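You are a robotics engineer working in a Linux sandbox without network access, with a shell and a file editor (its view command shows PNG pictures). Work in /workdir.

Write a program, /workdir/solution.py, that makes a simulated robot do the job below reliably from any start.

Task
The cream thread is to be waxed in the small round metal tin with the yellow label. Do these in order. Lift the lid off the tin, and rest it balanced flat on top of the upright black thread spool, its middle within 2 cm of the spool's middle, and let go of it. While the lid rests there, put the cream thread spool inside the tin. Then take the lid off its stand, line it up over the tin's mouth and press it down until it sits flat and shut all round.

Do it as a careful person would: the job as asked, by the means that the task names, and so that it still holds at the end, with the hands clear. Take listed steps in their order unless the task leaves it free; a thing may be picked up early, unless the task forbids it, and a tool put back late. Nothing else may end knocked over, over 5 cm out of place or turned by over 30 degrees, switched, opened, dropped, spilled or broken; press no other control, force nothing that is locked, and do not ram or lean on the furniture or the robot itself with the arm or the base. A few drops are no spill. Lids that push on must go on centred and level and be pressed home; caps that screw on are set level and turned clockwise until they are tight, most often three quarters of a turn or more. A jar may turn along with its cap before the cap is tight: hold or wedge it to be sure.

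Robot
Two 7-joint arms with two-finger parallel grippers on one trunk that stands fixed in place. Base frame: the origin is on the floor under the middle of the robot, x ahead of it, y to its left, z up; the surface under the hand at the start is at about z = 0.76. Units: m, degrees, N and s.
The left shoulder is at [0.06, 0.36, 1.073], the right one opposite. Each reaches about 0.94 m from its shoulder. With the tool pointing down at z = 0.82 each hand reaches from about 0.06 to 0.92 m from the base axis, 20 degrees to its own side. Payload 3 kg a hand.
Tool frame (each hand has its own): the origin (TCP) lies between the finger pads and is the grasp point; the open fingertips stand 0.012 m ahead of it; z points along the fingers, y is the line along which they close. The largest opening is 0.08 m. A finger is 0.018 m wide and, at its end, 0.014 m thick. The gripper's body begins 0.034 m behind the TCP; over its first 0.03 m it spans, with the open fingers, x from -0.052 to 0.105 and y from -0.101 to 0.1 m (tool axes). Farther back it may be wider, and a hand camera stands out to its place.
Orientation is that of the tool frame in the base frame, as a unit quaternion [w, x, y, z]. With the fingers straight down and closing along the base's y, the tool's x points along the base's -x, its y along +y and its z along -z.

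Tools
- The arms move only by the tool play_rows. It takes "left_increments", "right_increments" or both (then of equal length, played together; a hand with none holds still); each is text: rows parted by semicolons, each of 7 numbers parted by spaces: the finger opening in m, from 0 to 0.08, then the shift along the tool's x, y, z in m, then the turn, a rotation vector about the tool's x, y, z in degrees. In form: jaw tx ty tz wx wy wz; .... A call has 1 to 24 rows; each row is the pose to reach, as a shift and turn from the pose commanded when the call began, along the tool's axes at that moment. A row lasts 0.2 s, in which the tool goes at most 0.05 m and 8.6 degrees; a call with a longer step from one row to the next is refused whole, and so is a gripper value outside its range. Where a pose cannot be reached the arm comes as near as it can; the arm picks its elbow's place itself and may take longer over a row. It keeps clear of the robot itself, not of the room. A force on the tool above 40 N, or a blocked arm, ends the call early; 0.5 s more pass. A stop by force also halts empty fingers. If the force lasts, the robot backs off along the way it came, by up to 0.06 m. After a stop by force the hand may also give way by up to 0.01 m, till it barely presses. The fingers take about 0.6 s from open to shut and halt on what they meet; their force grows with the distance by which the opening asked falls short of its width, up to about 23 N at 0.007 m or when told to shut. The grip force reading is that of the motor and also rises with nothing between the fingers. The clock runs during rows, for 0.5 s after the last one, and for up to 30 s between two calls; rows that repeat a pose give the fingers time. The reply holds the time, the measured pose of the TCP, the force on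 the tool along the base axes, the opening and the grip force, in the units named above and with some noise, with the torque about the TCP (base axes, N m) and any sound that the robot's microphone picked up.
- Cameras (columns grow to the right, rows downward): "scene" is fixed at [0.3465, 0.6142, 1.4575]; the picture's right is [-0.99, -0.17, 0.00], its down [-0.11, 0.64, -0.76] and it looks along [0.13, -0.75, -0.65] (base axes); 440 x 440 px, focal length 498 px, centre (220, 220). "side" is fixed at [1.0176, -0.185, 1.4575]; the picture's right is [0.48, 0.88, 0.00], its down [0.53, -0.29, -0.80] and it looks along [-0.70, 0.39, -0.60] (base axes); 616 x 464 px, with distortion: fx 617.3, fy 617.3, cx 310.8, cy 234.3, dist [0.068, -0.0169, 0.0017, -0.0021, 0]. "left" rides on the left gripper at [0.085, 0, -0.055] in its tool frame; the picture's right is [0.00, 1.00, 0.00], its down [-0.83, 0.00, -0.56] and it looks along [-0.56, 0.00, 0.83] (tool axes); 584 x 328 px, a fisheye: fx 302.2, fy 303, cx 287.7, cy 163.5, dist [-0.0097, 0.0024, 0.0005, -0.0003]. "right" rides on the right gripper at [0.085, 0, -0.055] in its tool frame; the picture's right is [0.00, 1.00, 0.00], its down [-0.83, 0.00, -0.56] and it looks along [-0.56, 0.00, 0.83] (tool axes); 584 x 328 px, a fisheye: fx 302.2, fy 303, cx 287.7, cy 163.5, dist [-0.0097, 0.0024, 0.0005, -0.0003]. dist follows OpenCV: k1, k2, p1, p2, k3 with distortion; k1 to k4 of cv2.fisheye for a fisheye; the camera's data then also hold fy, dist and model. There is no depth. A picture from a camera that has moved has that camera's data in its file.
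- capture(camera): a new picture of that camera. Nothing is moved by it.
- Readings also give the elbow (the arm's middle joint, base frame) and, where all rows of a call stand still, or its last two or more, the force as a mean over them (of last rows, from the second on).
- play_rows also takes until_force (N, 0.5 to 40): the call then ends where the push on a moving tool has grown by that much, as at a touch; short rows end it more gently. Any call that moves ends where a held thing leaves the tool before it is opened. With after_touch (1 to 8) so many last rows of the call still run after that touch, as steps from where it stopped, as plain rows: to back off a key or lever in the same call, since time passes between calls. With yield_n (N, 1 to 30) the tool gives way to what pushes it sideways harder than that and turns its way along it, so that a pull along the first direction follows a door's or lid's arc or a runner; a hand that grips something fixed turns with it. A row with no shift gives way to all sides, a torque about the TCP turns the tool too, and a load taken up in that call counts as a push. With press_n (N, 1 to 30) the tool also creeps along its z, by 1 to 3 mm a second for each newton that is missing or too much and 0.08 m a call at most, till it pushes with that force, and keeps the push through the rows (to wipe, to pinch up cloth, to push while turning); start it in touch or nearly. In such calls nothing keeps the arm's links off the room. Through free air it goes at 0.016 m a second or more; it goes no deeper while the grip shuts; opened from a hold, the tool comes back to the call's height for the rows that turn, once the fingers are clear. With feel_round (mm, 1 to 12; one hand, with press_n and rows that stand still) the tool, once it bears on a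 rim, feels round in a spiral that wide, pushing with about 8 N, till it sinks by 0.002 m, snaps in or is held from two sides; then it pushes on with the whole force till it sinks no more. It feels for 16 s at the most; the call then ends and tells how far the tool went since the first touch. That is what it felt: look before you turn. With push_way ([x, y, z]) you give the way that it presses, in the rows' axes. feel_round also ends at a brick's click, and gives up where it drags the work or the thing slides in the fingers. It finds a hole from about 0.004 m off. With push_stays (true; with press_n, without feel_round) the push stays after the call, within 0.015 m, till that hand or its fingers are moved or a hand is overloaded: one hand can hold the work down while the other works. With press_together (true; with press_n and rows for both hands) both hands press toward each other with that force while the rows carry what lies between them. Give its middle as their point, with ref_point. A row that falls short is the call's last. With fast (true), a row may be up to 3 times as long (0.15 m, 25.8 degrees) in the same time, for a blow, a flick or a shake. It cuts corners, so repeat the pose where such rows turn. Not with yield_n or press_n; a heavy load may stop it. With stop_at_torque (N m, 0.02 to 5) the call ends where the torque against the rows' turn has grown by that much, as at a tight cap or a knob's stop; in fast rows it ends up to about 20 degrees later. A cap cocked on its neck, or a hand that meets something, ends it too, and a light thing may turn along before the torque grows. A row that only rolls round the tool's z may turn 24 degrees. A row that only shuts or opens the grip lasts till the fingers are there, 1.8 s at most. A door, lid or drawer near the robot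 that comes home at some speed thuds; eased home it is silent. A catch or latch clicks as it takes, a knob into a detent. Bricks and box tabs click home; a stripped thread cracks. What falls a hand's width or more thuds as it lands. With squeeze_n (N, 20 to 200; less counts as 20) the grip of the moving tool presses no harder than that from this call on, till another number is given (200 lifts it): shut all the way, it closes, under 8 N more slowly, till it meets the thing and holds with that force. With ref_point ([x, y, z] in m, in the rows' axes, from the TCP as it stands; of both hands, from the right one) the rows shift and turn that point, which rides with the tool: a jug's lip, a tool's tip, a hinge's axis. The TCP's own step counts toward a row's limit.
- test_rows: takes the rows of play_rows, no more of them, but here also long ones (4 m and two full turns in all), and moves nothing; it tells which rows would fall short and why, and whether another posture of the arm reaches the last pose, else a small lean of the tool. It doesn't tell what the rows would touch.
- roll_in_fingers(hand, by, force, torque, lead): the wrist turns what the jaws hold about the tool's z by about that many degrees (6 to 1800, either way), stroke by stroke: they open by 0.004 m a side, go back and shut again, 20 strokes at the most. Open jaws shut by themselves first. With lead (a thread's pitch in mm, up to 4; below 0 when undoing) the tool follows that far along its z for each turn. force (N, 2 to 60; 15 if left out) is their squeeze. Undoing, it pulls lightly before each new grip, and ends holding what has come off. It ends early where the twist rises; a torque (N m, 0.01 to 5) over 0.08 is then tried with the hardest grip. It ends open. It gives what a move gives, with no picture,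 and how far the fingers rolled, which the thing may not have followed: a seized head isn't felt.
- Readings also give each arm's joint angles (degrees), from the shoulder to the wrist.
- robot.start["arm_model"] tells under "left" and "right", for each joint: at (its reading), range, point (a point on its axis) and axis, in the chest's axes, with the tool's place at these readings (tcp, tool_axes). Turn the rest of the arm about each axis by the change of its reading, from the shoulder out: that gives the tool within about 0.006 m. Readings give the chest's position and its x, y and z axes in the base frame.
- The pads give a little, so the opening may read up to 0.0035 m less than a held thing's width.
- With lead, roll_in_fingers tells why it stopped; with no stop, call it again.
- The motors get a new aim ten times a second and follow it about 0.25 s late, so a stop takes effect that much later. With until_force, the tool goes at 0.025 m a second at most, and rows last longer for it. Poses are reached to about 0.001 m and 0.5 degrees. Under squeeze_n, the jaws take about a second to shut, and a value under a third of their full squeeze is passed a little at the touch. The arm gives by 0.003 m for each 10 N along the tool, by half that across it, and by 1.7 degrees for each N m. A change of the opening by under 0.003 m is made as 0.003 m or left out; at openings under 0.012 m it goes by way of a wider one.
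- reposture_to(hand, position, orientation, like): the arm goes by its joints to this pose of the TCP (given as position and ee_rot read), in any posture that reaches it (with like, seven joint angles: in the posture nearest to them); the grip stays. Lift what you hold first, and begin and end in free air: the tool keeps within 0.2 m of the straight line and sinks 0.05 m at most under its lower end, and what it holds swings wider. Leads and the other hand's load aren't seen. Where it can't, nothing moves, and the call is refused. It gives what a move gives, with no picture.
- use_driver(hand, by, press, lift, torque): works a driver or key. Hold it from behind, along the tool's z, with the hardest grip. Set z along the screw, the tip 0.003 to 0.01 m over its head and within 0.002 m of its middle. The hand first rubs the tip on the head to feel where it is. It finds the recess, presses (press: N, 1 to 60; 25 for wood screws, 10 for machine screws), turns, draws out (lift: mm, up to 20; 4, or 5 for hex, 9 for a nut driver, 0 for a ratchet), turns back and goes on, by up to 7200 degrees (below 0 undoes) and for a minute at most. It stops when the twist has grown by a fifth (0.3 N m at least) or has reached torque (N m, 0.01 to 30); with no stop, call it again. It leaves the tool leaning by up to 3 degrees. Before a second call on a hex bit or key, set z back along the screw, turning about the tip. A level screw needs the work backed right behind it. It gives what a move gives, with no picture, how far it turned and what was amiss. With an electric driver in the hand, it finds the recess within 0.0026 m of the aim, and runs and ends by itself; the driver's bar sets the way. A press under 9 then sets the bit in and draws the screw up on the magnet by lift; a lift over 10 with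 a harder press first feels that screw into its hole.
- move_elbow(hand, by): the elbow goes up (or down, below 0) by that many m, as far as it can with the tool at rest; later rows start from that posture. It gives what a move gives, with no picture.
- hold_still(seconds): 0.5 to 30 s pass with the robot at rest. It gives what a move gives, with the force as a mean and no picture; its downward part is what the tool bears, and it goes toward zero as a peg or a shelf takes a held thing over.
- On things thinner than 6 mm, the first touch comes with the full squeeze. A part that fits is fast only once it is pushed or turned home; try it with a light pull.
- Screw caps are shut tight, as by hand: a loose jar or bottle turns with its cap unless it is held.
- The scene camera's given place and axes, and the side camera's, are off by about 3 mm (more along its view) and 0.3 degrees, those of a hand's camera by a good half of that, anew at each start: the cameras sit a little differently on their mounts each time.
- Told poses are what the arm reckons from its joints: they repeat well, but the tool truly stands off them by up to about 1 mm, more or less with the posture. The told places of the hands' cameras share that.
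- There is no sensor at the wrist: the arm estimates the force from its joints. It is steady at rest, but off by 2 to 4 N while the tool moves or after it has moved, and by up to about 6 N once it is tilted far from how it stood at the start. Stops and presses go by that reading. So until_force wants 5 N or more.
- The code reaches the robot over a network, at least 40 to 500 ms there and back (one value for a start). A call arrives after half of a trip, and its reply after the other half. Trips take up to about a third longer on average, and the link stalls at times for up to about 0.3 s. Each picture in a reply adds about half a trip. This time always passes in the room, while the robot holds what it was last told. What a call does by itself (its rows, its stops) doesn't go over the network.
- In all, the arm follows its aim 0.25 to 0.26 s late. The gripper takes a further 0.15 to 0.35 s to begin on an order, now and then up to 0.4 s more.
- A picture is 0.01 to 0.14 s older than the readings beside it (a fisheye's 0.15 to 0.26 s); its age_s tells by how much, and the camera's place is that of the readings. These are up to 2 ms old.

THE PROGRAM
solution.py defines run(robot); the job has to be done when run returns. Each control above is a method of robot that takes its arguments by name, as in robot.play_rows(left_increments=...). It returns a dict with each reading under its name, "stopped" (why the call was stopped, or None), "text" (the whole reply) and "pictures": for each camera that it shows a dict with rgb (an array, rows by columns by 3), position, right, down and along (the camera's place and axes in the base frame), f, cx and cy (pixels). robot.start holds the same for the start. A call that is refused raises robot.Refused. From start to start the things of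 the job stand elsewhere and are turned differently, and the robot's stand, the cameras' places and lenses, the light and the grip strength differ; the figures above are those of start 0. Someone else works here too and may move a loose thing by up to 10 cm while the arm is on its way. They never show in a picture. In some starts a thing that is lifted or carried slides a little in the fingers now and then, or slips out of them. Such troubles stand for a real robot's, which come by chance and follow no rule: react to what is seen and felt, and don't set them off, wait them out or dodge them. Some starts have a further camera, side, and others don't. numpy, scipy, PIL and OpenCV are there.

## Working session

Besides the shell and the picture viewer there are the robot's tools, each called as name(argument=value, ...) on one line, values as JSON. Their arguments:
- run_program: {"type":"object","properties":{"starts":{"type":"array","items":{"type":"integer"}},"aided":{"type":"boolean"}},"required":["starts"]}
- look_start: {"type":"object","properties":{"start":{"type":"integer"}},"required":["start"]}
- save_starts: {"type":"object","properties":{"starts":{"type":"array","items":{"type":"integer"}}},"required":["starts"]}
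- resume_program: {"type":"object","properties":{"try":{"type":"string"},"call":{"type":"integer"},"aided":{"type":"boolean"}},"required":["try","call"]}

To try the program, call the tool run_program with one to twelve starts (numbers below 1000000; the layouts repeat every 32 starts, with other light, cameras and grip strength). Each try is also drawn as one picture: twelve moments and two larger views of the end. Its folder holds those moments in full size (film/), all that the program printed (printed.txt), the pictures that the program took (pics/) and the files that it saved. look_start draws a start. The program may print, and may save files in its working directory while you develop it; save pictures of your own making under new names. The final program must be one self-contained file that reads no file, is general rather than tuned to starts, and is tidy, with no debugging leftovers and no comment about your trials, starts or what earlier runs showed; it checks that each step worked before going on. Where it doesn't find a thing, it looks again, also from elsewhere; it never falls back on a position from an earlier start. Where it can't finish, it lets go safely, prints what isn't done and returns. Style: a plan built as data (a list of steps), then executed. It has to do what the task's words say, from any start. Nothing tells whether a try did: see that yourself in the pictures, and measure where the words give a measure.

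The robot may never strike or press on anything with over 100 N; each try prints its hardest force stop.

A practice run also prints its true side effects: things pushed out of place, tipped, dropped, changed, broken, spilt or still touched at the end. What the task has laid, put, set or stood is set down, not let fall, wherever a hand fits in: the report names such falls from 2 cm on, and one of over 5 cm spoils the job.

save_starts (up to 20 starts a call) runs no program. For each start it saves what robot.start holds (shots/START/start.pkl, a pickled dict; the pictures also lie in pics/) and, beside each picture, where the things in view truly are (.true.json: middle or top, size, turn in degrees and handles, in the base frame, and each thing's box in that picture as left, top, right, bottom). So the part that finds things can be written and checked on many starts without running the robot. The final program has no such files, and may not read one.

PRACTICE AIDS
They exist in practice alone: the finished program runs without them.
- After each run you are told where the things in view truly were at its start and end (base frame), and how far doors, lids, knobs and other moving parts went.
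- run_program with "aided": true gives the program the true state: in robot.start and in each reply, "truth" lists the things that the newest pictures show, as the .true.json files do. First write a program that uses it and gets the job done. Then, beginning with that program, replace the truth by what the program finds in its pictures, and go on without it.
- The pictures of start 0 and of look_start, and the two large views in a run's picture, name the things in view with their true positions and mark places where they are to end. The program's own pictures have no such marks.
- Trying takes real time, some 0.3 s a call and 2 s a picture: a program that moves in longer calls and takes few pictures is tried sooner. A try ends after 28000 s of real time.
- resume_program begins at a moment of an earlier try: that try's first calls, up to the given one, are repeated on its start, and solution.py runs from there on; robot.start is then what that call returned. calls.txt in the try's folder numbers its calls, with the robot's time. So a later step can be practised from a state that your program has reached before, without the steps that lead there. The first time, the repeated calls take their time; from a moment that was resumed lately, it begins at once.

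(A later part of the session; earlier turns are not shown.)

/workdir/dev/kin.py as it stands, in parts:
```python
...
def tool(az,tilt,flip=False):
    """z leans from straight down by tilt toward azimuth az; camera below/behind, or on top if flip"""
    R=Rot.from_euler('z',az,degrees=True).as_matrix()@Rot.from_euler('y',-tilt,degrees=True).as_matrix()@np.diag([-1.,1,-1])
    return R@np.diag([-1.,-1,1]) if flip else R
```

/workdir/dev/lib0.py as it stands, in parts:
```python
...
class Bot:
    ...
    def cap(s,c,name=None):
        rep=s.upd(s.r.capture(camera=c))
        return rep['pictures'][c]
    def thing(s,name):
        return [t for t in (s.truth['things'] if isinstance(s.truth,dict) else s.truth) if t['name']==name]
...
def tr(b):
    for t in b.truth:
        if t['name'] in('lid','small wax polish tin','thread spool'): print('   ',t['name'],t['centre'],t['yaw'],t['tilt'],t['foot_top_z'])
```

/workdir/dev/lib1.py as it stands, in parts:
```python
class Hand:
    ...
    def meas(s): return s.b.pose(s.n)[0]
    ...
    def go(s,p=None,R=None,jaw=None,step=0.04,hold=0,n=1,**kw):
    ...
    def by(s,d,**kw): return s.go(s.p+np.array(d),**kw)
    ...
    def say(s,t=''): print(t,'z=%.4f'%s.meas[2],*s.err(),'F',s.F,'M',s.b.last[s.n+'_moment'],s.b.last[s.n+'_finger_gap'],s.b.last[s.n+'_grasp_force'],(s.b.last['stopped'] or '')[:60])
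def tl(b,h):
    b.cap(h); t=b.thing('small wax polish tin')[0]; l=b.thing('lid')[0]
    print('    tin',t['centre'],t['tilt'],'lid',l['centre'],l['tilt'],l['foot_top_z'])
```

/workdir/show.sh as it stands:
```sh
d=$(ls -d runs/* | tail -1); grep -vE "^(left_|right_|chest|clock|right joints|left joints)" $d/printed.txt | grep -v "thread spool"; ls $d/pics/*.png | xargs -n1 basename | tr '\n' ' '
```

View /workdir/m.png

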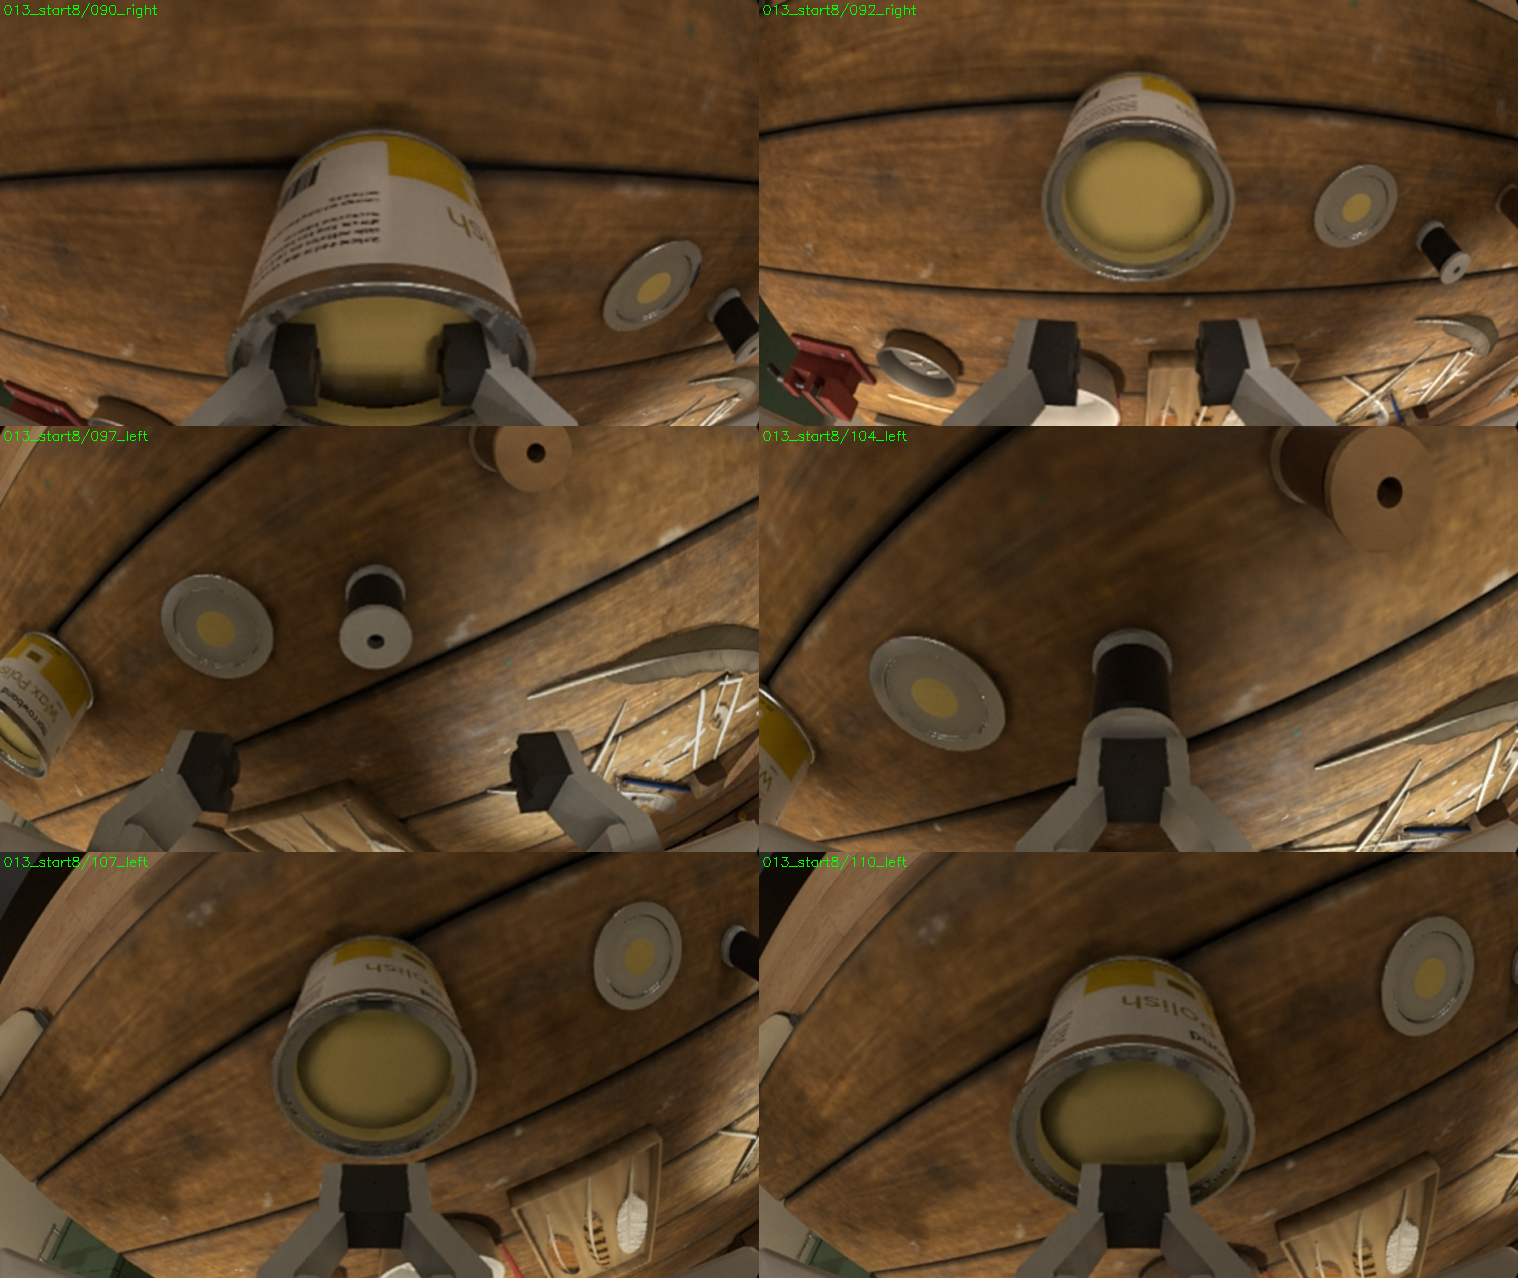

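View /workdir/runs/013_start8/film.png

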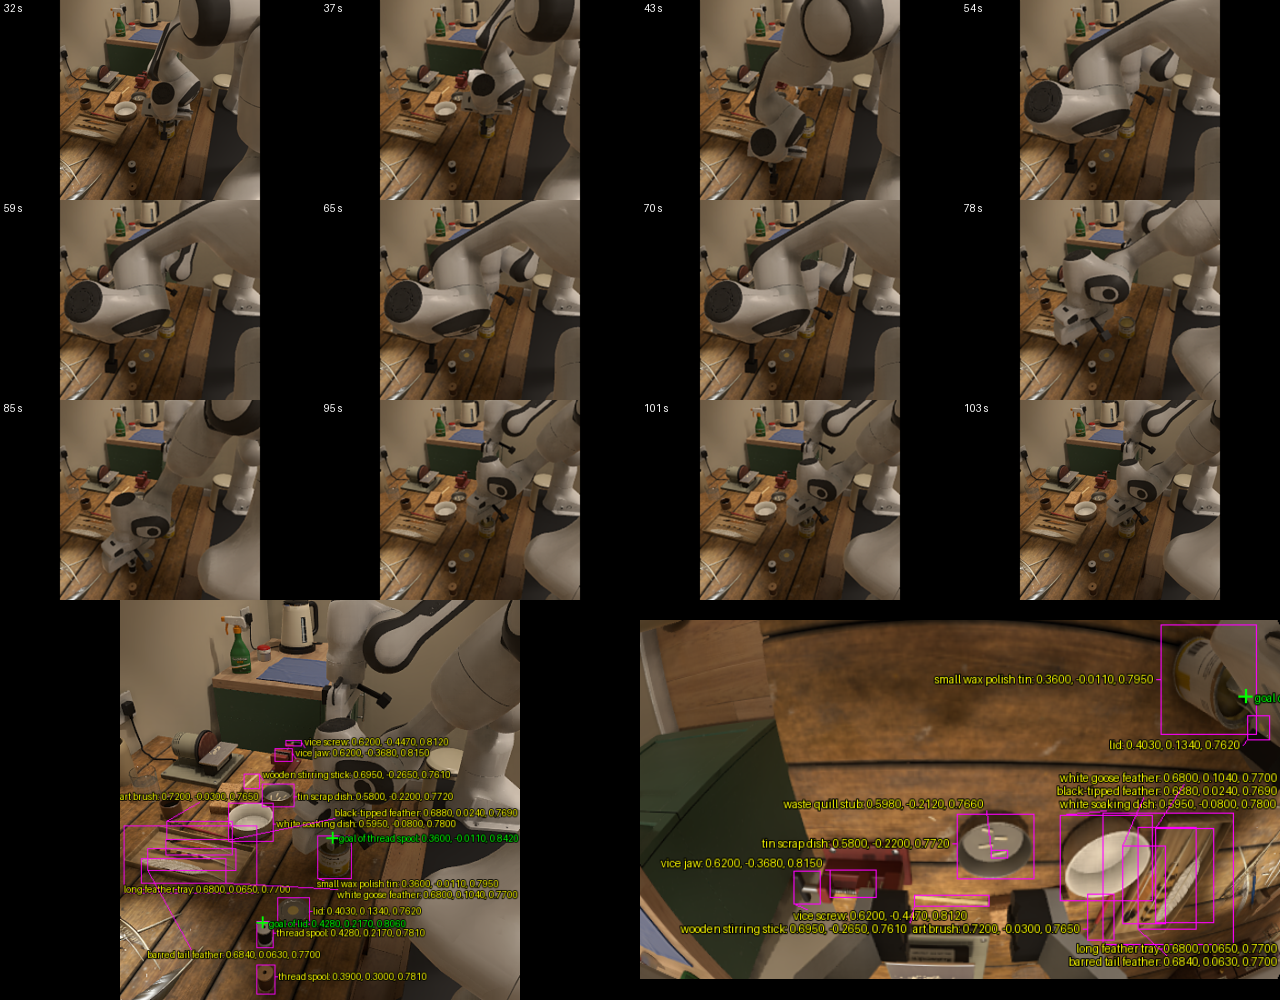

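```bash
cd /workdir; sed -n 33,58p runs/013_start8/calls.txt | tr '\n' ';'; echo; sed -n 33,58p runs/012_start8/calls.txt | tr '\n' ';'
```

```text
33 31.5 s play_rows;34 31.6 s capture;35 33.3 s play_rows;36 34.3 s play_rows;37 35.5 s play_rows;38 36.3 s play_rows;39 36.6 s capture;40 39.0 s play_rows;41 39.2 s capture;42 40.2 s play_rows;43 40.3 s capture;44 43.0 s play_rows;45 43.1 s capture;46 45.2 s play_rows;47 45.3 s capture;48 46.4 s play_rows;49 46.5 s capture;50 48.3 s play_rows;51 51.2 s reposture_to;52 51.3 s capture;53 52.5 s play_rows;54 52.7 s capture;55 53.9 s play_rows;56 54.0 s capture;57 56.5 s play_rows;58 56.6 s capture;
33 31.5 s play_rows;34 31.6 s capture;35 33.3 s play_rows;36 34.3 s play_rows;37 35.5 s play_rows;38 36.3 s play_rows;39 36.6 s capture;40 39.7 s play_rows;41 39.8 s capture;42 40.9 s play_rows;43 40.9 s capture;44 43.7 s play_rows;45 43.8 s capture;46 45.7 s play_rows;47 45.8 s capture;48 46.8 s play_rows;49 46.9 s capture;50 49.4 s play_rows;51 52.3 s reposture_to;52 52.4 s capture;53 53.6 s play_rows;54 53.7 s capture;55 55.0 s play_rows;56 55.1 s capture;57 56.8 s play_rows;58 56.9 s capture;
```

```bash
cd /workdir
cat > dev/e11.py <<'E'
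def land(H,p,tol=0.0003):
    for k in range(5):
        H.go(p+[0,0,0.004]); H.go(p)
        if abs(H.meas[2]-p[2])<tol: break
def run(robot):
    b=Bot(robot); L=Hand(b,'left'); H=Hand(b,'right'); L.R=tool(-30,0)
    b.cap('left'); tr(b)
    tin=np.array([0.36,-0.011,0]); lid=np.array(b.thing('lid')[0]['centre']); top=lid[2]+0.002; lid[2]=0
    L.go(lid+[0,0,0.87],jaw=0.04); b.cap('left')
    L.go(lid+[0,0,top+0.025]); L.by([0,0,-0.02],step=0.002,until_force=5); L.say('touch'); z=L.meas[2]
    L.by([0,0,0.01]); L.go(jaw=0.08,hold=3); b.cap('left')
    land(L,lid+[0,0,z-0.0033]); L.say(); L.go(jaw=0,hold=3); L.say('grip'); b.cap('left')
    L.go(lid+[0,0,0.885],step=0.02); L.go(tin+[0,0,0.885],step=0.02); tl(b,'left')
    L.go(tin+[0,0,0.852],step=0.02); tl(b,'left')
    for k in range(11):
        L.by([0,0,-0.0015],n=1); L.say('down'); 
        if k>2: tl(b,'left')
    L.by([0,0,0.009]); L.say('up'); tl(b,'left')
    L.by([0,0,0.009],n=4); L.say('up'); tl(b,'left')
E
cat dev/model0.py dev/kin.py dev/lib0.py dev/lib1.py dev/e11.py > solution.py
```

```text
(no output)
```

resume_program(try="013_start8", call=80, aided=true)

```text
start 8: the program ran to its end; ended at 109 s after 40 calls; force stops 0; side effects: wax tin/cap was dropped, not set down; picture: runs/014_start8/film.png
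truly, at the start (base frame, m): small wax polish tin middle [0.36, -0.011, 0.795], turned -163.0 degrees; lid middle [0.36, -0.011, 0.833], turned -163.0 degrees; thread spool middle [0.428, 0.218, 0.781], turned -17.0 degrees; thread spool middle [0.466, -0.179, 0.781], turned 106.0 degrees; vice jaw middle [0.62, -0.368, 0.815], slid to 0.0 (shut 0.0, open 0.012); white goose feather middle [0.68, 0.104, 0.77], turned -1.0 degrees; barred wing feather middle [0.669, 0.286, 0.764], turned -21.0 degrees; tin scrap dish middle [0.58, -0.22, 0.772], turned -90.0 degrees; waste quill stub middle [0.586, -0.228, 0.766], turned -81.0 degrees; waste quill stub middle [0.574, -0.212, 0.766], turned -93.0 degrees; waste quill stub middle [0.598, -0.212, 0.766], turned -69.0 degrees; waste quill stub middle [0.562, -0.228, 0.766], turned -105.0 degrees; barred tail feather middle [0.684, 0.063, 0.77], turned 0.0 degrees; long feather tray middle [0.68, 0.065, 0.77], turned -90.0 degrees; speckled pheasant feather middle [0.691, 0.297, 0.763], turned -11.0 degrees; tan downy feather middle [0.696, 0.312, 0.764], turned -12.0 degrees
truly, at the end (base frame, m): small wax polish tin middle [0.36, -0.011, 0.795], turned -163.0 degrees; lid middle [0.404, 0.134, 0.762], turned -154.0 degrees; thread spool middle [0.428, 0.218, 0.781], turned -17.0 degrees; white soaking dish middle [0.595, -0.08, 0.78], turned -90.0 degrees; tin scrap dish middle [0.58, -0.22, 0.772], turned -90.0 degrees; vice jaw middle [0.62, -0.368, 0.815], slid to 0.0 (shut 0.0, open 0.012); waste quill stub middle [0.598, -0.212, 0.766], turned -69.0 degrees; thread spool middle [0.39, 0.3, 0.781], turned -90.0 degrees; vice screw middle [0.62, -0.447, 0.812], turned to 0.0 degrees (shut 0.0, open 1440.0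); long feather tray middle [0.68, 0.065, 0.77], turned -90.0 degrees; barred tail feather middle [0.684, 0.063, 0.77], turned 0.0 degrees; black-tipped feather middle [0.688, 0.024, 0.769], turned 1.0 degrees; white goose feather middle [0.68, 0.104, 0.77], turned -1.0 degrees; wooden stirring stick middle [0.695, -0.265, 0.761], turned -98.0 degrees; art brush middle [0.72, -0.03, 0.765], turned -2.0 degrees; sanding block middle [0.705, -0.16, 0.776], turned -80.0 degrees
truly, parts that move: vice jaw slides from 0 (shut) to 12 (open) mm: 0 at the start, 0 to 0 on the way, 0 at the end; vice screw turns from 0 (shut) to 1440 (open) degrees: 0 at the start, 0 to 0 on the way, 0 at the end
.11] 0.04 0.0 stopped in row 8 (left hand): the force on the tool changed 
 z=0.7729 [-0.2  0.2 -0.1] [ 0.11 -0.03 -0.  ] F [-0.9  0.2  0.2] M [-0.04, -0.03, 0.18] 0.0799 0.1 
grip z=0.7726 [-0.2  0.  -0.4] [0. 0. 0.] F [-0.4  0.  -0.1] M [-0.01, 0.03, 0.18] 0.0686 42.1 
['heard: thud', 'stopped in row 6 (left hand): the held thing left the tool; the commanded pose is now the measured one']
    tin [0.36, -0.011, 0.795] 0 lid [0.404, 0.134, 0.762] 0 [0.76, 0.763]
    tin [0.36, -0.011, 0.795] 0 lid [0.404, 0.134, 0.762] 0 [0.76, 0.763]
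down z=0.8508 [ 0.3 -0.3  0.3] [0. 0. 0.] F [-0.5 -0.9  0.3] M [0.18, -0.11, 0.13] 0.0 30.8 
down z=0.8491 [ 0.  -0.4  0.1] [0. 0. 0.] F [-0.6 -1.  -0.5] M [0.16, -0.07, 0.1] 0.0 30.9 
down z=0.8474 [-0.1 -0.4 -0.1] [-0.11  0.03 -0.  ] F [-0.6 -0.3  0.2] M [0.11, -0.11, 0.12] 0.0 30.9 
down z=0.8465 [-0.1 -0.4  0.5] [0. 0. 0.] F [-0.2 -0.2 -0.1] M [0.1, -0.09, 0.09] 0.0 30.6 
    tin [0.36, -0.011, 0.795] 0 lid [0.404, 0.134, 0.762] 0 [0.76, 0.763]
down z=0.8444 [ 0.1 -0.3 -0.1] [0. 0. 0.] F [-0.2 -0.6 -0.1] M [0.19, -0.09, 0.08] 0.0 30.4 
    tin [0.36, -0.011, 0.795] 0 lid [0.404, 0.134, 0.762] 0 [0.76, 0.763]
down z=0.8433 [ 0.  -0.3  0.3] [0. 0. 0.] F [-0.7 -0.5 -0.7] M [0.18, -0.13, 0.08] 0.0 30.3 
    tin [0.36, -0.011, 0.795] 0 lid [0.404, 0.134, 0.762] 0 [0.76, 0.763]
down z=0.8416 [-0.1 -0.4  0.1] [0. 0. 0.] F [-0.2 -1.1  0.8] M [0.22, -0.11, 0.09] 0.0 30.7 
    tin [0.36, -0.011, 0.795] 0 lid [0.404, 0.134, 0.762] 0 [0.76, 0.763]
down z=0.8402 [-0.3 -0.3  0.2] [0. 0. 0.] F [-0.3 -2.1  1.6] M [0.29, -0.05, 0.11] 0.0 30.3 
    tin [0.36, -0.011, 0.795] 0 lid [0.404, 0.134, 0.762] 0 [0.76, 0.763]
down z=0.8386 [-0.2 -0.1  0.1] [0. 0. 0.] F [-0.2 -1.9  0.7] M [0.32, -0.05, 0.11] 0.0 30.3 
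    tin [0.36, -0.011, 0.795] 0 lid [0.404, 0.134, 0.762] 0 [0.76, 0.763]
down z=0.8368 [-0.1  0.1 -0.2] [0. 0. 0.] F [-0.4 -1.7  0.8] M [0.31, -0.07, 0.16] 0.0 30.8 
    tin [0.36, -0.011, 0.795] 0 lid [0.404, 0.134, 0.762] 0 [0.76, 0.763]
down z=0.8359 [ 0.2 -0.2  0.4] [0. 0. 0.] F [-0.6 -1.7  0.3] M [0.31, -0.07, 0.13] 0.0 30.5 
    tin [0.36, -0.011, 0.795] 0 lid [0.404, 0.134, 0.762] 0 [0.76, 0.763]
up z=0.8440 [-0.1  0.1 -0.5] [-0.11  0.03 -0.  ] F [-1.3 -1.3  0.4] M [0.17, -0.15, 0.1] 0.0 30.8 
    tin [0.36, -0.011, 0.795] 0 lid [0.404, 0.134, 0.762] 0 [0.76, 0.763]
up z=0.8535 [ 0.  -0.1 -0. ] [0. 0. 0.] F [ 1.2 -1.8 -0.9] M [0.28, 0.13, 0.1] 0.0 30.5 
    tin [0.36, -0.011, 0.795] 0 lid [0.404, 0.134, 0.762] 0 [0.76, 0.763]
```

```bash
cd /workdir; sh show.sh | head -24
```

```text
    small wax polish tin [0.36, -0.011, 0.795] -163.0 0 [0.76, 0.831]
    lid [0.403, 0.134, 0.762] -156.0 0 [0.76, 0.763]
touch z=0.7763 [0. 0. 0.] [0. 0. 0.] F [-0.4 -1.9 -1. ] M [0.08, -0.01, 0.11] 0.04 0.0 stopped in row 8 (left hand): the force on the tool changed 
 z=0.7729 [-0.2  0.2 -0.1] [ 0.11 -0.03 -0.  ] F [-0.9  0.2  0.2] M [-0.04, -0.03, 0.18] 0.0799 0.1 
grip z=0.7726 [-0.2  0.  -0.4] [0. 0. 0.] F [-0.4  0.  -0.1] M [-0.01, 0.03, 0.18] 0.0686 42.1 
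['heard: thud', 'stopped in row 6 (left hand): the held thing left the tool; the commanded pose is now the measured one']
    tin [0.36, -0.011, 0.795] 0 lid [0.404, 0.134, 0.762] 0 [0.76, 0.763]
    tin [0.36, -0.011, 0.795] 0 lid [0.404, 0.134, 0.762] 0 [0.76, 0.763]
down z=0.8508 [ 0.3 -0.3  0.3] [0. 0. 0.] F [-0.5 -0.9  0.3] M [0.18, -0.11, 0.13] 0.0 30.8 
down z=0.8491 [ 0.  -0.4  0.1] [0. 0. 0.] F [-0.6 -1.  -0.5] M [0.16, -0.07, 0.1] 0.0 30.9 
down z=0.8474 [-0.1 -0.4 -0.1] [-0.11  0.03 -0.  ] F [-0.6 -0.3  0.2] M [0.11, -0.11, 0.12] 0.0 30.9 
down z=0.8465 [-0.1 -0.4  0.5] [0. 0. 0.] F [-0.2 -0.2 -0.1] M [0.1, -0.09, 0.09] 0.0 30.6 
    tin [0.36, -0.011, 0.795] 0 lid [0.404, 0.134, 0.762] 0 [0.76, 0.763]
down z=0.8444 [ 0.1 -0.3 -0.1] [0. 0. 0.] F [-0.2 -0.6 -0.1] M [0.19, -0.09, 0.08] 0.0 30.4 
    tin [0.36, -0.011, 0.795] 0 lid [0.404, 0.134, 0.762] 0 [0.76, 0.763]
down z=0.8433 [ 0.  -0.3  0.3] [0. 0. 0.] F [-0.7 -0.5 -0.7] M [0.18, -0.13, 0.08] 0.0 30.3 
    tin [0.36, -0.011, 0.795] 0 lid [0.404, 0.134, 0.762] 0 [0.76, 0.763]
down z=0.8416 [-0.1 -0.4  0.1] [0. 0. 0.] F [-0.2 -1.1  0.8] M [0.22, -0.11, 0.09] 0.0 30.7 
    tin [0.36, -0.011, 0.795] 0 lid [0.404, 0.134, 0.762] 0 [0.76, 0.763]
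down z=0.8402 [-0.3 -0.3  0.2] [0. 0. 0.] F [-0.3 -2.1  1.6] M [0.29, -0.05, 0.11] 0.0 30.3 
    tin [0.36, -0.011, 0.795] 0 lid [0.404, 0.134, 0.762] 0 [0.76, 0.763]
down z=0.8386 [-0.2 -0.1  0.1] [0. 0. 0.] F [-0.2 -1.9  0.7] M [0.32, -0.05, 0.11] 0.0 30.3 
    tin [0.36, -0.011, 0.795] 0 lid [0.404, 0.134, 0.762] 0 [0.76, 0.763]
down z=0.8368 [-0.1  0.1 -0.2] [0. 0. 0.] F [-0.4 -1.7  0.8] M [0.31, -0.07, 0.16] 0.0 30.8 
```

```bash
cd /workdir; cat >> dev/lib1.py <<'E'
def land(H,p,tol=0.0003):
    for k in range(5):
        H.go(p+[0,0,0.004]); H.go(p)
        if abs(H.meas[2]-p[2])<tol: break
def dotpx(rgb):
    f=cv2.GaussianBlur(rgb.astype(np.float32),(0,0),1); y=(f[...,1]-f[...,2])/(f[...,1]+10)
    m=((y>0.33)&(f[...,1]>0.78*f[...,0])).astype(np.uint8); m[:200]=0; m[:,:235]=0; m[:,345:]=0
    n,l,st,c=cv2.connectedComponentsWithStats(m)
    if n<2: return None
    k=1+np.argmax(st[1:,4]); return np.round(c[k],1),st[k,2:]
E
cat > dev/e12.py <<'E'
def run(robot):
    b=Bot(robot); L=Hand(b,'left'); H=Hand(b,'right'); L.R=tool(-30,0)
    for sq in (20,200,20,200):
        L.go([0.403,0.134,0.87],jaw=0.08); b.cap('left'); lid=np.array(b.thing('lid')[0]['centre']); lid[2]=0
        L.go(lid+[0,0,0.785])
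        land(L,lid+[0,0,0.7729]); L.go(jaw=0,hold=3,squeeze_n=sq); L.say('grip %d'%sq); print(dotpx(b.cap('left')['rgb']))
        for d in ([0,0,.02],[0,0,.04],[0,0,.05],[0,-.1,0],[0,.1,0],[0,0,-.1]):
            r=L.by(d,step=0.02); p=b.cap('left')
            print('   ',d,dotpx(p['rgb']),r['left_finger_gap'],np.round(np.array(b.thing('lid')[0]['centre'])-L.meas,4),b.thing('lid')[0]['tilt'])
            if r['stopped']: break
        else:
            L.by([0,0,-0.009]); L.go(jaw=0.08,hold=3)
E
cat dev/model0.py dev/kin.py dev/lib0.py dev/lib1.py dev/e12.py > solution.py
```

```text
(no output)
```

resume_program(try="013_start8", call=80, aided=true)

```text
start 8: the program ran to its end; ended at 138 s after 70 calls; force stops 0; side effects: none; picture: runs/015_start8/film.png
truly, at the start (base frame, m): small wax polish tin middle [0.36, -0.011, 0.795], turned -163.0 degrees; lid middle [0.36, -0.011, 0.833], turned -163.0 degrees; thread spool middle [0.428, 0.218, 0.781], turned -17.0 degrees; thread spool middle [0.466, -0.179, 0.781], turned 106.0 degrees; vice jaw middle [0.62, -0.368, 0.815], slid to 0.0 (shut 0.0, open 0.012); white goose feather middle [0.68, 0.104, 0.77], turned -1.0 degrees; barred wing feather middle [0.669, 0.286, 0.764], turned -21.0 degrees; tin scrap dish middle [0.58, -0.22, 0.772], turned -90.0 degrees; waste quill stub middle [0.586, -0.228, 0.766], turned -81.0 degrees; waste quill stub middle [0.574, -0.212, 0.766], turned -93.0 degrees; waste quill stub middle [0.598, -0.212, 0.766], turned -69.0 degrees; waste quill stub middle [0.562, -0.228, 0.766], turned -105.0 degrees; barred tail feather middle [0.684, 0.063, 0.77], turned 0.0 degrees; long feather tray middle [0.68, 0.065, 0.77], turned -90.0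 degrees; speckled pheasant feather middle [0.691, 0.297, 0.763], turned -11.0 degrees; tan downy feather middle [0.696, 0.312, 0.764], turned -12.0 degrees
truly, at the end (base frame, m): small wax polish tin middle [0.36, -0.011, 0.795], turned -163.0 degrees; lid middle [0.403, 0.132, 0.762], turned -154.0 degrees; thread spool middle [0.428, 0.218, 0.781], turned -17.0 degrees; thread spool middle [0.39, 0.3, 0.781], turned -90.0 degrees; tin scrap dish middle [0.58, -0.22, 0.772], turned -90.0 degrees; white soaking dish middle [0.595, -0.08, 0.78], turned -90.0 degrees; long feather tray middle [0.68, 0.065, 0.77], turned -90.0 degrees; vice jaw middle [0.62, -0.368, 0.815], slid to 0.0 (shut 0.0, open 0.012); white goose feather middle [0.68, 0.104, 0.77], turned -1.0 degrees; barred tail feather middle [0.684, 0.063, 0.77], turned 0.0 degrees; waste quill stub middle [0.598, -0.212, 0.766], turned -69.0 degrees; barred wing feather middle [0.669, 0.286, 0.764], turned -21.0 degrees; black-tipped feather middle [0.688, 0.024, 0.769], turned 1.0 degrees; vice screw middle [0.62, -0.447, 0.812], turned to 0.0 degrees (shut 0.0, open 1440.0); dark grey feather middle [0.583, 0.39, 0.763], turned 65.0 degrees; tan downy feather middle [0.696, 0.312, 0.764], turned -12.0 degrees
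truly, parts that move: vice jaw slides from 0 (shut) to 12 (open) mm: 0 at the start, 0 to 0 on the way, 0 at the end; vice screw turns from 0 (shut) to 1440 (open) degrees: 0 at the start, 0 to 0 on the way, 0 at the end
3.9]), array([  62,   39, 1862], dtype=int32)) 0.0689 [ 0.0001  0.0001 -0.0117] 0
    [0, -0.1, 0] (array([287.9, 253.9]), array([  62,   39, 1861], dtype=int32)) 0.0689 [ 0.0008 -0.0003 -0.0112] 0
    [0, 0.1, 0] (array([287.9, 253.9]), array([  62,   39, 1871], dtype=int32)) 0.0689 [ 0.0001  0.     -0.0112] 0
    [0, 0, -0.1] (array([286.4, 234.2]), array([  58,   39, 1803], dtype=int32)) 0.0599 [-0.0002 -0.0001 -0.0206] 0
grip 200 z=0.7728 [ 0.  -0.1 -0.1] [0.03 0.11 0.11] F [ 0.3 -0.7 -0.8] M [0.22, 0.1, 0.07] 0.0683 41.8 
(array([287.7, 253.9]), array([  62,   39, 1896], dtype=int32))
    [0, 0, 0.02] (array([287.8, 253.8]), array([  62,   39, 1880], dtype=int32)) 0.0683 [-0.0002 -0.0001 -0.011 ] 0
    [0, 0, 0.04] (array([287.8, 253.8]), array([  62,   39, 1876], dtype=int32)) 0.0683 [ 0.0003  0.0007 -0.0112] 0
    [0, 0, 0.05] (array([287.9, 253.8]), array([  61,   38, 1854], dtype=int32)) 0.0683 [ 0.0002  0.0005 -0.0118] 0
    [0, -0.1, 0] (array([287.9, 253.9]), array([  61,   39, 1845], dtype=int32)) 0.0683 [ 0.0001 -0.0005 -0.0117] 0
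    [0, 0.1, 0] (array([287.9, 253.9]), array([  61,   39, 1853], dtype=int32)) 0.0683 [ 0.0003  0.0004 -0.0115] 0
    [0, 0, -0.1] (array([285.7, 211.4]), array([  54,   27, 1207], dtype=int32)) 0.0184 [ 0.0003 -0.001  -0.0359] 0
grip 20 z=0.7731 [0.2 0.7 0.2] [-0.22  0.06  0.  ] F [-0.9 -1.2 -0.1] M [0.24, -0.04, 0.09] 0.0686 20.7 
(array([287.7, 254.1]), array([  62,   39, 1901], dtype=int32))
    [0, 0, 0.02] (array([287.8, 254.1]), array([  62,   39, 1892], dtype=int32)) 0.0686 [ 0.0001  0.0002 -0.0109] 0
    [0, 0, 0.04] (array([287.9, 254. ]), array([  62,   39, 1895], dtype=int32)) 0.0686 [ 0.0011  0.0002 -0.012 ] 0
    [0, 0, 0.05] (array([287.9, 254. ]), array([  61,   39, 1870], dtype=int32)) 0.0686 [ 0.0001 -0.0006 -0.011 ] 0
    [0, -0.1, 0] (array([287.9, 254. ]), array([  61,   39, 1872], dtype=int32)) 0.0686 [ 0.0007 -0.0009 -0.0115] 0
    [0, 0.1, 0] (array([287.9, 254. ]), array([  62,   39, 1874], dtype=int32)) 0.0686 [ 0.     -0.0004 -0.011 ] 0
    [0, 0, -0.1] (array([287.9, 253.9]), array([  62,   39, 1887], dtype=int32)) 0.0686 [ 0.0001 -0.0002 -0.0113] 0
grip 200 z=0.7730 [-0.2  0.5  0.1] [-0.14 -0.08 -0.11] F [-0.8 -0.1  0.3] M [0.05, -0.04, 0.04] 0.0683 42.1 
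(array([287.8, 253.9]), array([  62,   39, 1897], dtype=int32))
    [0, 0, 0.02] (array([287.9, 254. ]), array([  61,   39, 1885], dtype=int32)) 0.0683 [-0.0001 -0.0005 -0.0113] 0
    [0, 0, 0.04] None 0.02 [-0.0002 -0.0009 -0.0709] 0
```

```bash
cd /workdir; grep -v "^    \[" runs/015_start8/printed.txt | cut -c1-150; cat > dev/e13.py <<'E'
def run(robot):
    b=Bot(robot); L=Hand(b,'left'); H=Hand(b,'right')
    L.go([0.5,0.45,1.1])
    sp=min((t['centre'] for t in b.thing('thread spool')),key=lambda c:c[1]); c=np.r_[sp[:2],0]
    H.go(c+[0,0,0.95],tool(90 if abs(sp[1]+0.058)<0.01 else 0,0)); b.cap('right')
    sp=min((t['centre'] for t in b.thing('thread spool')),key=lambda c:np.linalg.norm(c[:2]-H.p[:2])); c=np.r_[sp[:2],0]
    H.go(c+[0,0,0.85],jaw=0.045);H.go(c+[0,0,0.795]); H.go(jaw=0,hold=3); H.by([0,0,0.06]); out=[]
    for k in range(6):
        for d in ([0,0,.05],[0,-.1,0],[0,.1,0],[0,0,-.05]):
            r=H.by(d,step=0.02); b.cap('right')
            t=min(b.thing('thread spool'),key=lambda t:np.linalg.norm(t['centre']-H.meas))
            out.append('%.0f:%s/%d'%(r['clock'],','.join('%.0f'%v for v in (t['centre']-H.meas)*1000),t['tilt']))
            if r['stopped'] or r['right_finger_gap']<0.02: print(' '.join(out),r['stopped']); return
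    print(' '.join(out))
E
cat dev/model0.py dev/kin.py dev/lib0.py dev/lib1.py dev/e13.py > solution.py
```

```text
grip 20 z=0.7730 [-0.5 -0.1  0.1] [ 0.03  0.11 -0.02] F [-0.3 -0.7 -1.1] M [-0.03, 0.03, 0.13] 0.0689 20.5 
(array([287.8, 253.9]), array([  62,   39, 1905], dtype=int32))
grip 200 z=0.7728 [ 0.  -0.1 -0.1] [0.03 0.11 0.11] F [ 0.3 -0.7 -0.8] M [0.22, 0.1, 0.07] 0.0683 41.8 
(array([287.7, 253.9]), array([  62,   39, 1896], dtype=int32))
grip 20 z=0.7731 [0.2 0.7 0.2] [-0.22  0.06  0.  ] F [-0.9 -1.2 -0.1] M [0.24, -0.04, 0.09] 0.0686 20.7 
(array([287.7, 254.1]), array([  62,   39, 1901], dtype=int32))
grip 200 z=0.7730 [-0.2  0.5  0.1] [-0.14 -0.08 -0.11] F [-0.8 -0.1  0.3] M [0.05, -0.04, 0.04] 0.0683 42.1 
(array([287.8, 253.9]), array([  62,   39, 1897], dtype=int32))
```

run_program(starts=[8,5], aided=true)

```text
start 8: the program ran to its end; ended at 47 s after 55 calls; force stops 0; side effects: thread is still touched; picture: runs/016_start8/film.png
truly, at the start (base frame, m): small wax polish tin middle [0.36, -0.011, 0.795], turned -163.0 degrees; lid middle [0.36, -0.011, 0.833], turned -163.0 degrees; thread spool middle [0.428, 0.218, 0.781], turned -17.0 degrees; thread spool middle [0.466, -0.179, 0.781], turned 106.0 degrees; vice jaw middle [0.62, -0.368, 0.815], slid to 0.0 (shut 0.0, open 0.012); white goose feather middle [0.68, 0.104, 0.77], turned -1.0 degrees; barred wing feather middle [0.669, 0.286, 0.764], turned -21.0 degrees; tin scrap dish middle [0.58, -0.22, 0.772], turned -90.0 degrees; waste quill stub middle [0.586, -0.228, 0.766], turned -81.0 degrees; waste quill stub middle [0.574, -0.212, 0.766], turned -93.0 degrees; waste quill stub middle [0.598, -0.212, 0.766], turned -69.0 degrees; waste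 quill stub middle [0.562, -0.228, 0.766], turned -105.0 degrees; barred tail feather middle [0.684, 0.063, 0.77], turned 0.0 degrees; long feather tray middle [0.68, 0.065, 0.77], turned -90.0 degrees; speckled pheasant feather middle [0.691, 0.297, 0.763], turned -11.0 degrees; tan downy feather middle [0.696, 0.312, 0.764], turned -12.0 degrees
truly, at the end (base frame, m): small wax polish tin middle [0.36, -0.011, 0.795], turned -163.0 degrees; lid middle [0.36, -0.011, 0.833], turned -163.0 degrees; thread spool middle [0.428, 0.218, 0.781], turned -17.0 degrees; thread spool middle [0.466, -0.179, 0.841], turned 105.0 degrees; waste quill stub middle [0.562, -0.228, 0.766], turned -105.0 degrees; waste quill stub middle [0.574, -0.212, 0.766], turned -93.0 degrees; tin scrap dish middle [0.58, -0.22, 0.772], turned -90.0 degrees; waste quill stub middle [0.586, -0.228, 0.766], turned -81.0 degrees; waste quill stub middle [0.598, -0.212, 0.766], turned -69.0 degrees; white soaking dish middle [0.595, -0.08, 0.78], turned -90.0 degrees; vice jaw middle [0.62, -0.368, 0.815], slid to 0.0 (shut 0.0, open 0.012); sanding block middle [0.705, -0.16, 0.776], turned -80.0 degrees; wooden stirring stick middle [0.695, -0.265, 0.761], turned -98.0 degrees; vice screw middle [0.62, -0.447, 0.812], turned to 0.0 degrees (shut 0.0, open 1440.0); art brush middle [0.72, -0.03, 0.765], turned -2.0 degrees; black-tipped feather middle [0.688, 0.024, 0.769], turned 1.0 degrees
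truly, parts that move: vice jaw slides from 0 (shut) to 12 (open) mm: 0 at the start, 0 to 0 on the way, 0 at the end; vice screw turns from 0 (shut) to 1440 (open) degrees: 0 at the start, 0 to 0 on the way, 0 at the end
10:0,0,-13/1 12:0,-0,-13/1 14:1,-0,-13/1 15:0,-0,-14/1 17:0,0,-13/1 18:1,0,-14/1 20:1,0,-13/1 22:0,-0,-14/1 23:1,-1,-13/1 25:1,-0,-12/1 26:1,-0,-13/1 28:0,-0,-14/1 29:1,0,-13/1 31:0,-0,-13/1 33:1,-0,-12/1 34:0,-0,-13/1 36:0,-0,-13/1 37:1,-0,-14/1 39:1,-0,-13/1 40:0,-0,-14/1 42:1,-0,-13/1 44:0,-1,-13/1 45:1,0,-13/1 47:1,0,-13/1

start 5: the program ran to its end; ended at 11 s after 9 calls; force stops 0; side effects: none; picture: runs/016_start5/film.png
truly, at the start (base frame, m): small wax polish tin middle [0.419, -0.105, 0.795], turned -47.0 degrees; lid middle [0.419, -0.105, 0.833], turned -47.0 degrees; thread spool middle [0.368, 0.053, 0.781], turned -98.0 degrees; thread spool middle [0.409, -0.239, 0.781], turned -76.0 degrees; vice jaw middle [0.57, -0.418, 0.815], slid to 0.0 (shut 0.0, open 0.012); barred wing feather middle [0.619, 0.236, 0.764], turned -21.0 degrees; white goose feather middle [0.63, 0.054, 0.77], turned -1.0 degrees; vice screw middle [0.57, -0.497, 0.812], turned to 0.0 degrees (shut 0.0, open 1440.0); speckled pheasant feather middle [0.641, 0.247, 0.763], turned -11.0 degrees; waste quill stub middle [0.512, -0.278, 0.766], turned -105.0 degrees; tan downy feather middle [0.645, 0.262, 0.764], turned -12.0 degrees; tin scrap dish middle [0.53, -0.27, 0.772], turned -90.0 degrees; waste quill stub middle [0.536, -0.278, 0.766], turned -81.0 degrees; waste quill stub middle [0.524, -0.262, 0.766], turned -93.0 degrees; grey goose feather middle [0.677, 0.261, 0.762], turned 39.0 degrees; barred tail feather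 middle [0.634, 0.013, 0.77], turned 0.0 degrees
truly, at the end (base frame, m): small wax polish tin middle [0.419, -0.105, 0.795], turned -47.0 degrees; lid middle [0.419, -0.105, 0.833], turned -47.0 degrees; thread spool middle [0.368, 0.053, 0.781], turned -98.0 degrees; thread spool middle [0.343, -0.306, 0.781], turned -75.0 degrees; waste quill stub middle [0.512, -0.278, 0.766], turned -105.0 degrees; waste quill stub middle [0.524, -0.262, 0.766], turned -93.0 degrees; tin scrap dish middle [0.53, -0.27, 0.772], turned -90.0 degrees; waste quill stub middle [0.536, -0.278, 0.766], turned -81.0 degrees; waste quill stub middle [0.548, -0.262, 0.766], turned -69.0 degrees; white soaking dish middle [0.545, -0.13, 0.78], turned -90.0 degrees; vice jaw middle [0.57, -0.418, 0.815], slid to 0.0 (shut 0.0, open 0.012); sanding block middle [0.655, -0.21, 0.776], turned -80.0 degrees; wooden stirring stick middle [0.645, -0.315, 0.761], turned -98.0 degrees; vice screw middle [0.57, -0.497, 0.812], turned to 0.0 degrees (shut 0.0, open 1440.0); art brush middle [0.67, -0.08, 0.765], turned -2.0 degrees; black-tipped feather middle [0.638, -0.026, 0.769], turned 1.0 degrees
truly, parts that move: vice jaw slides from 0 (shut) to 12 (open) mm: 0 at the start, 0 to 0 on the way, 0 at the end; vice screw turns from 0 (shut) to 1440 (open) degrees: 0 at the start, 0 to 0 on the way, 0 at the end
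11:-66,-67,-123/0 None
```

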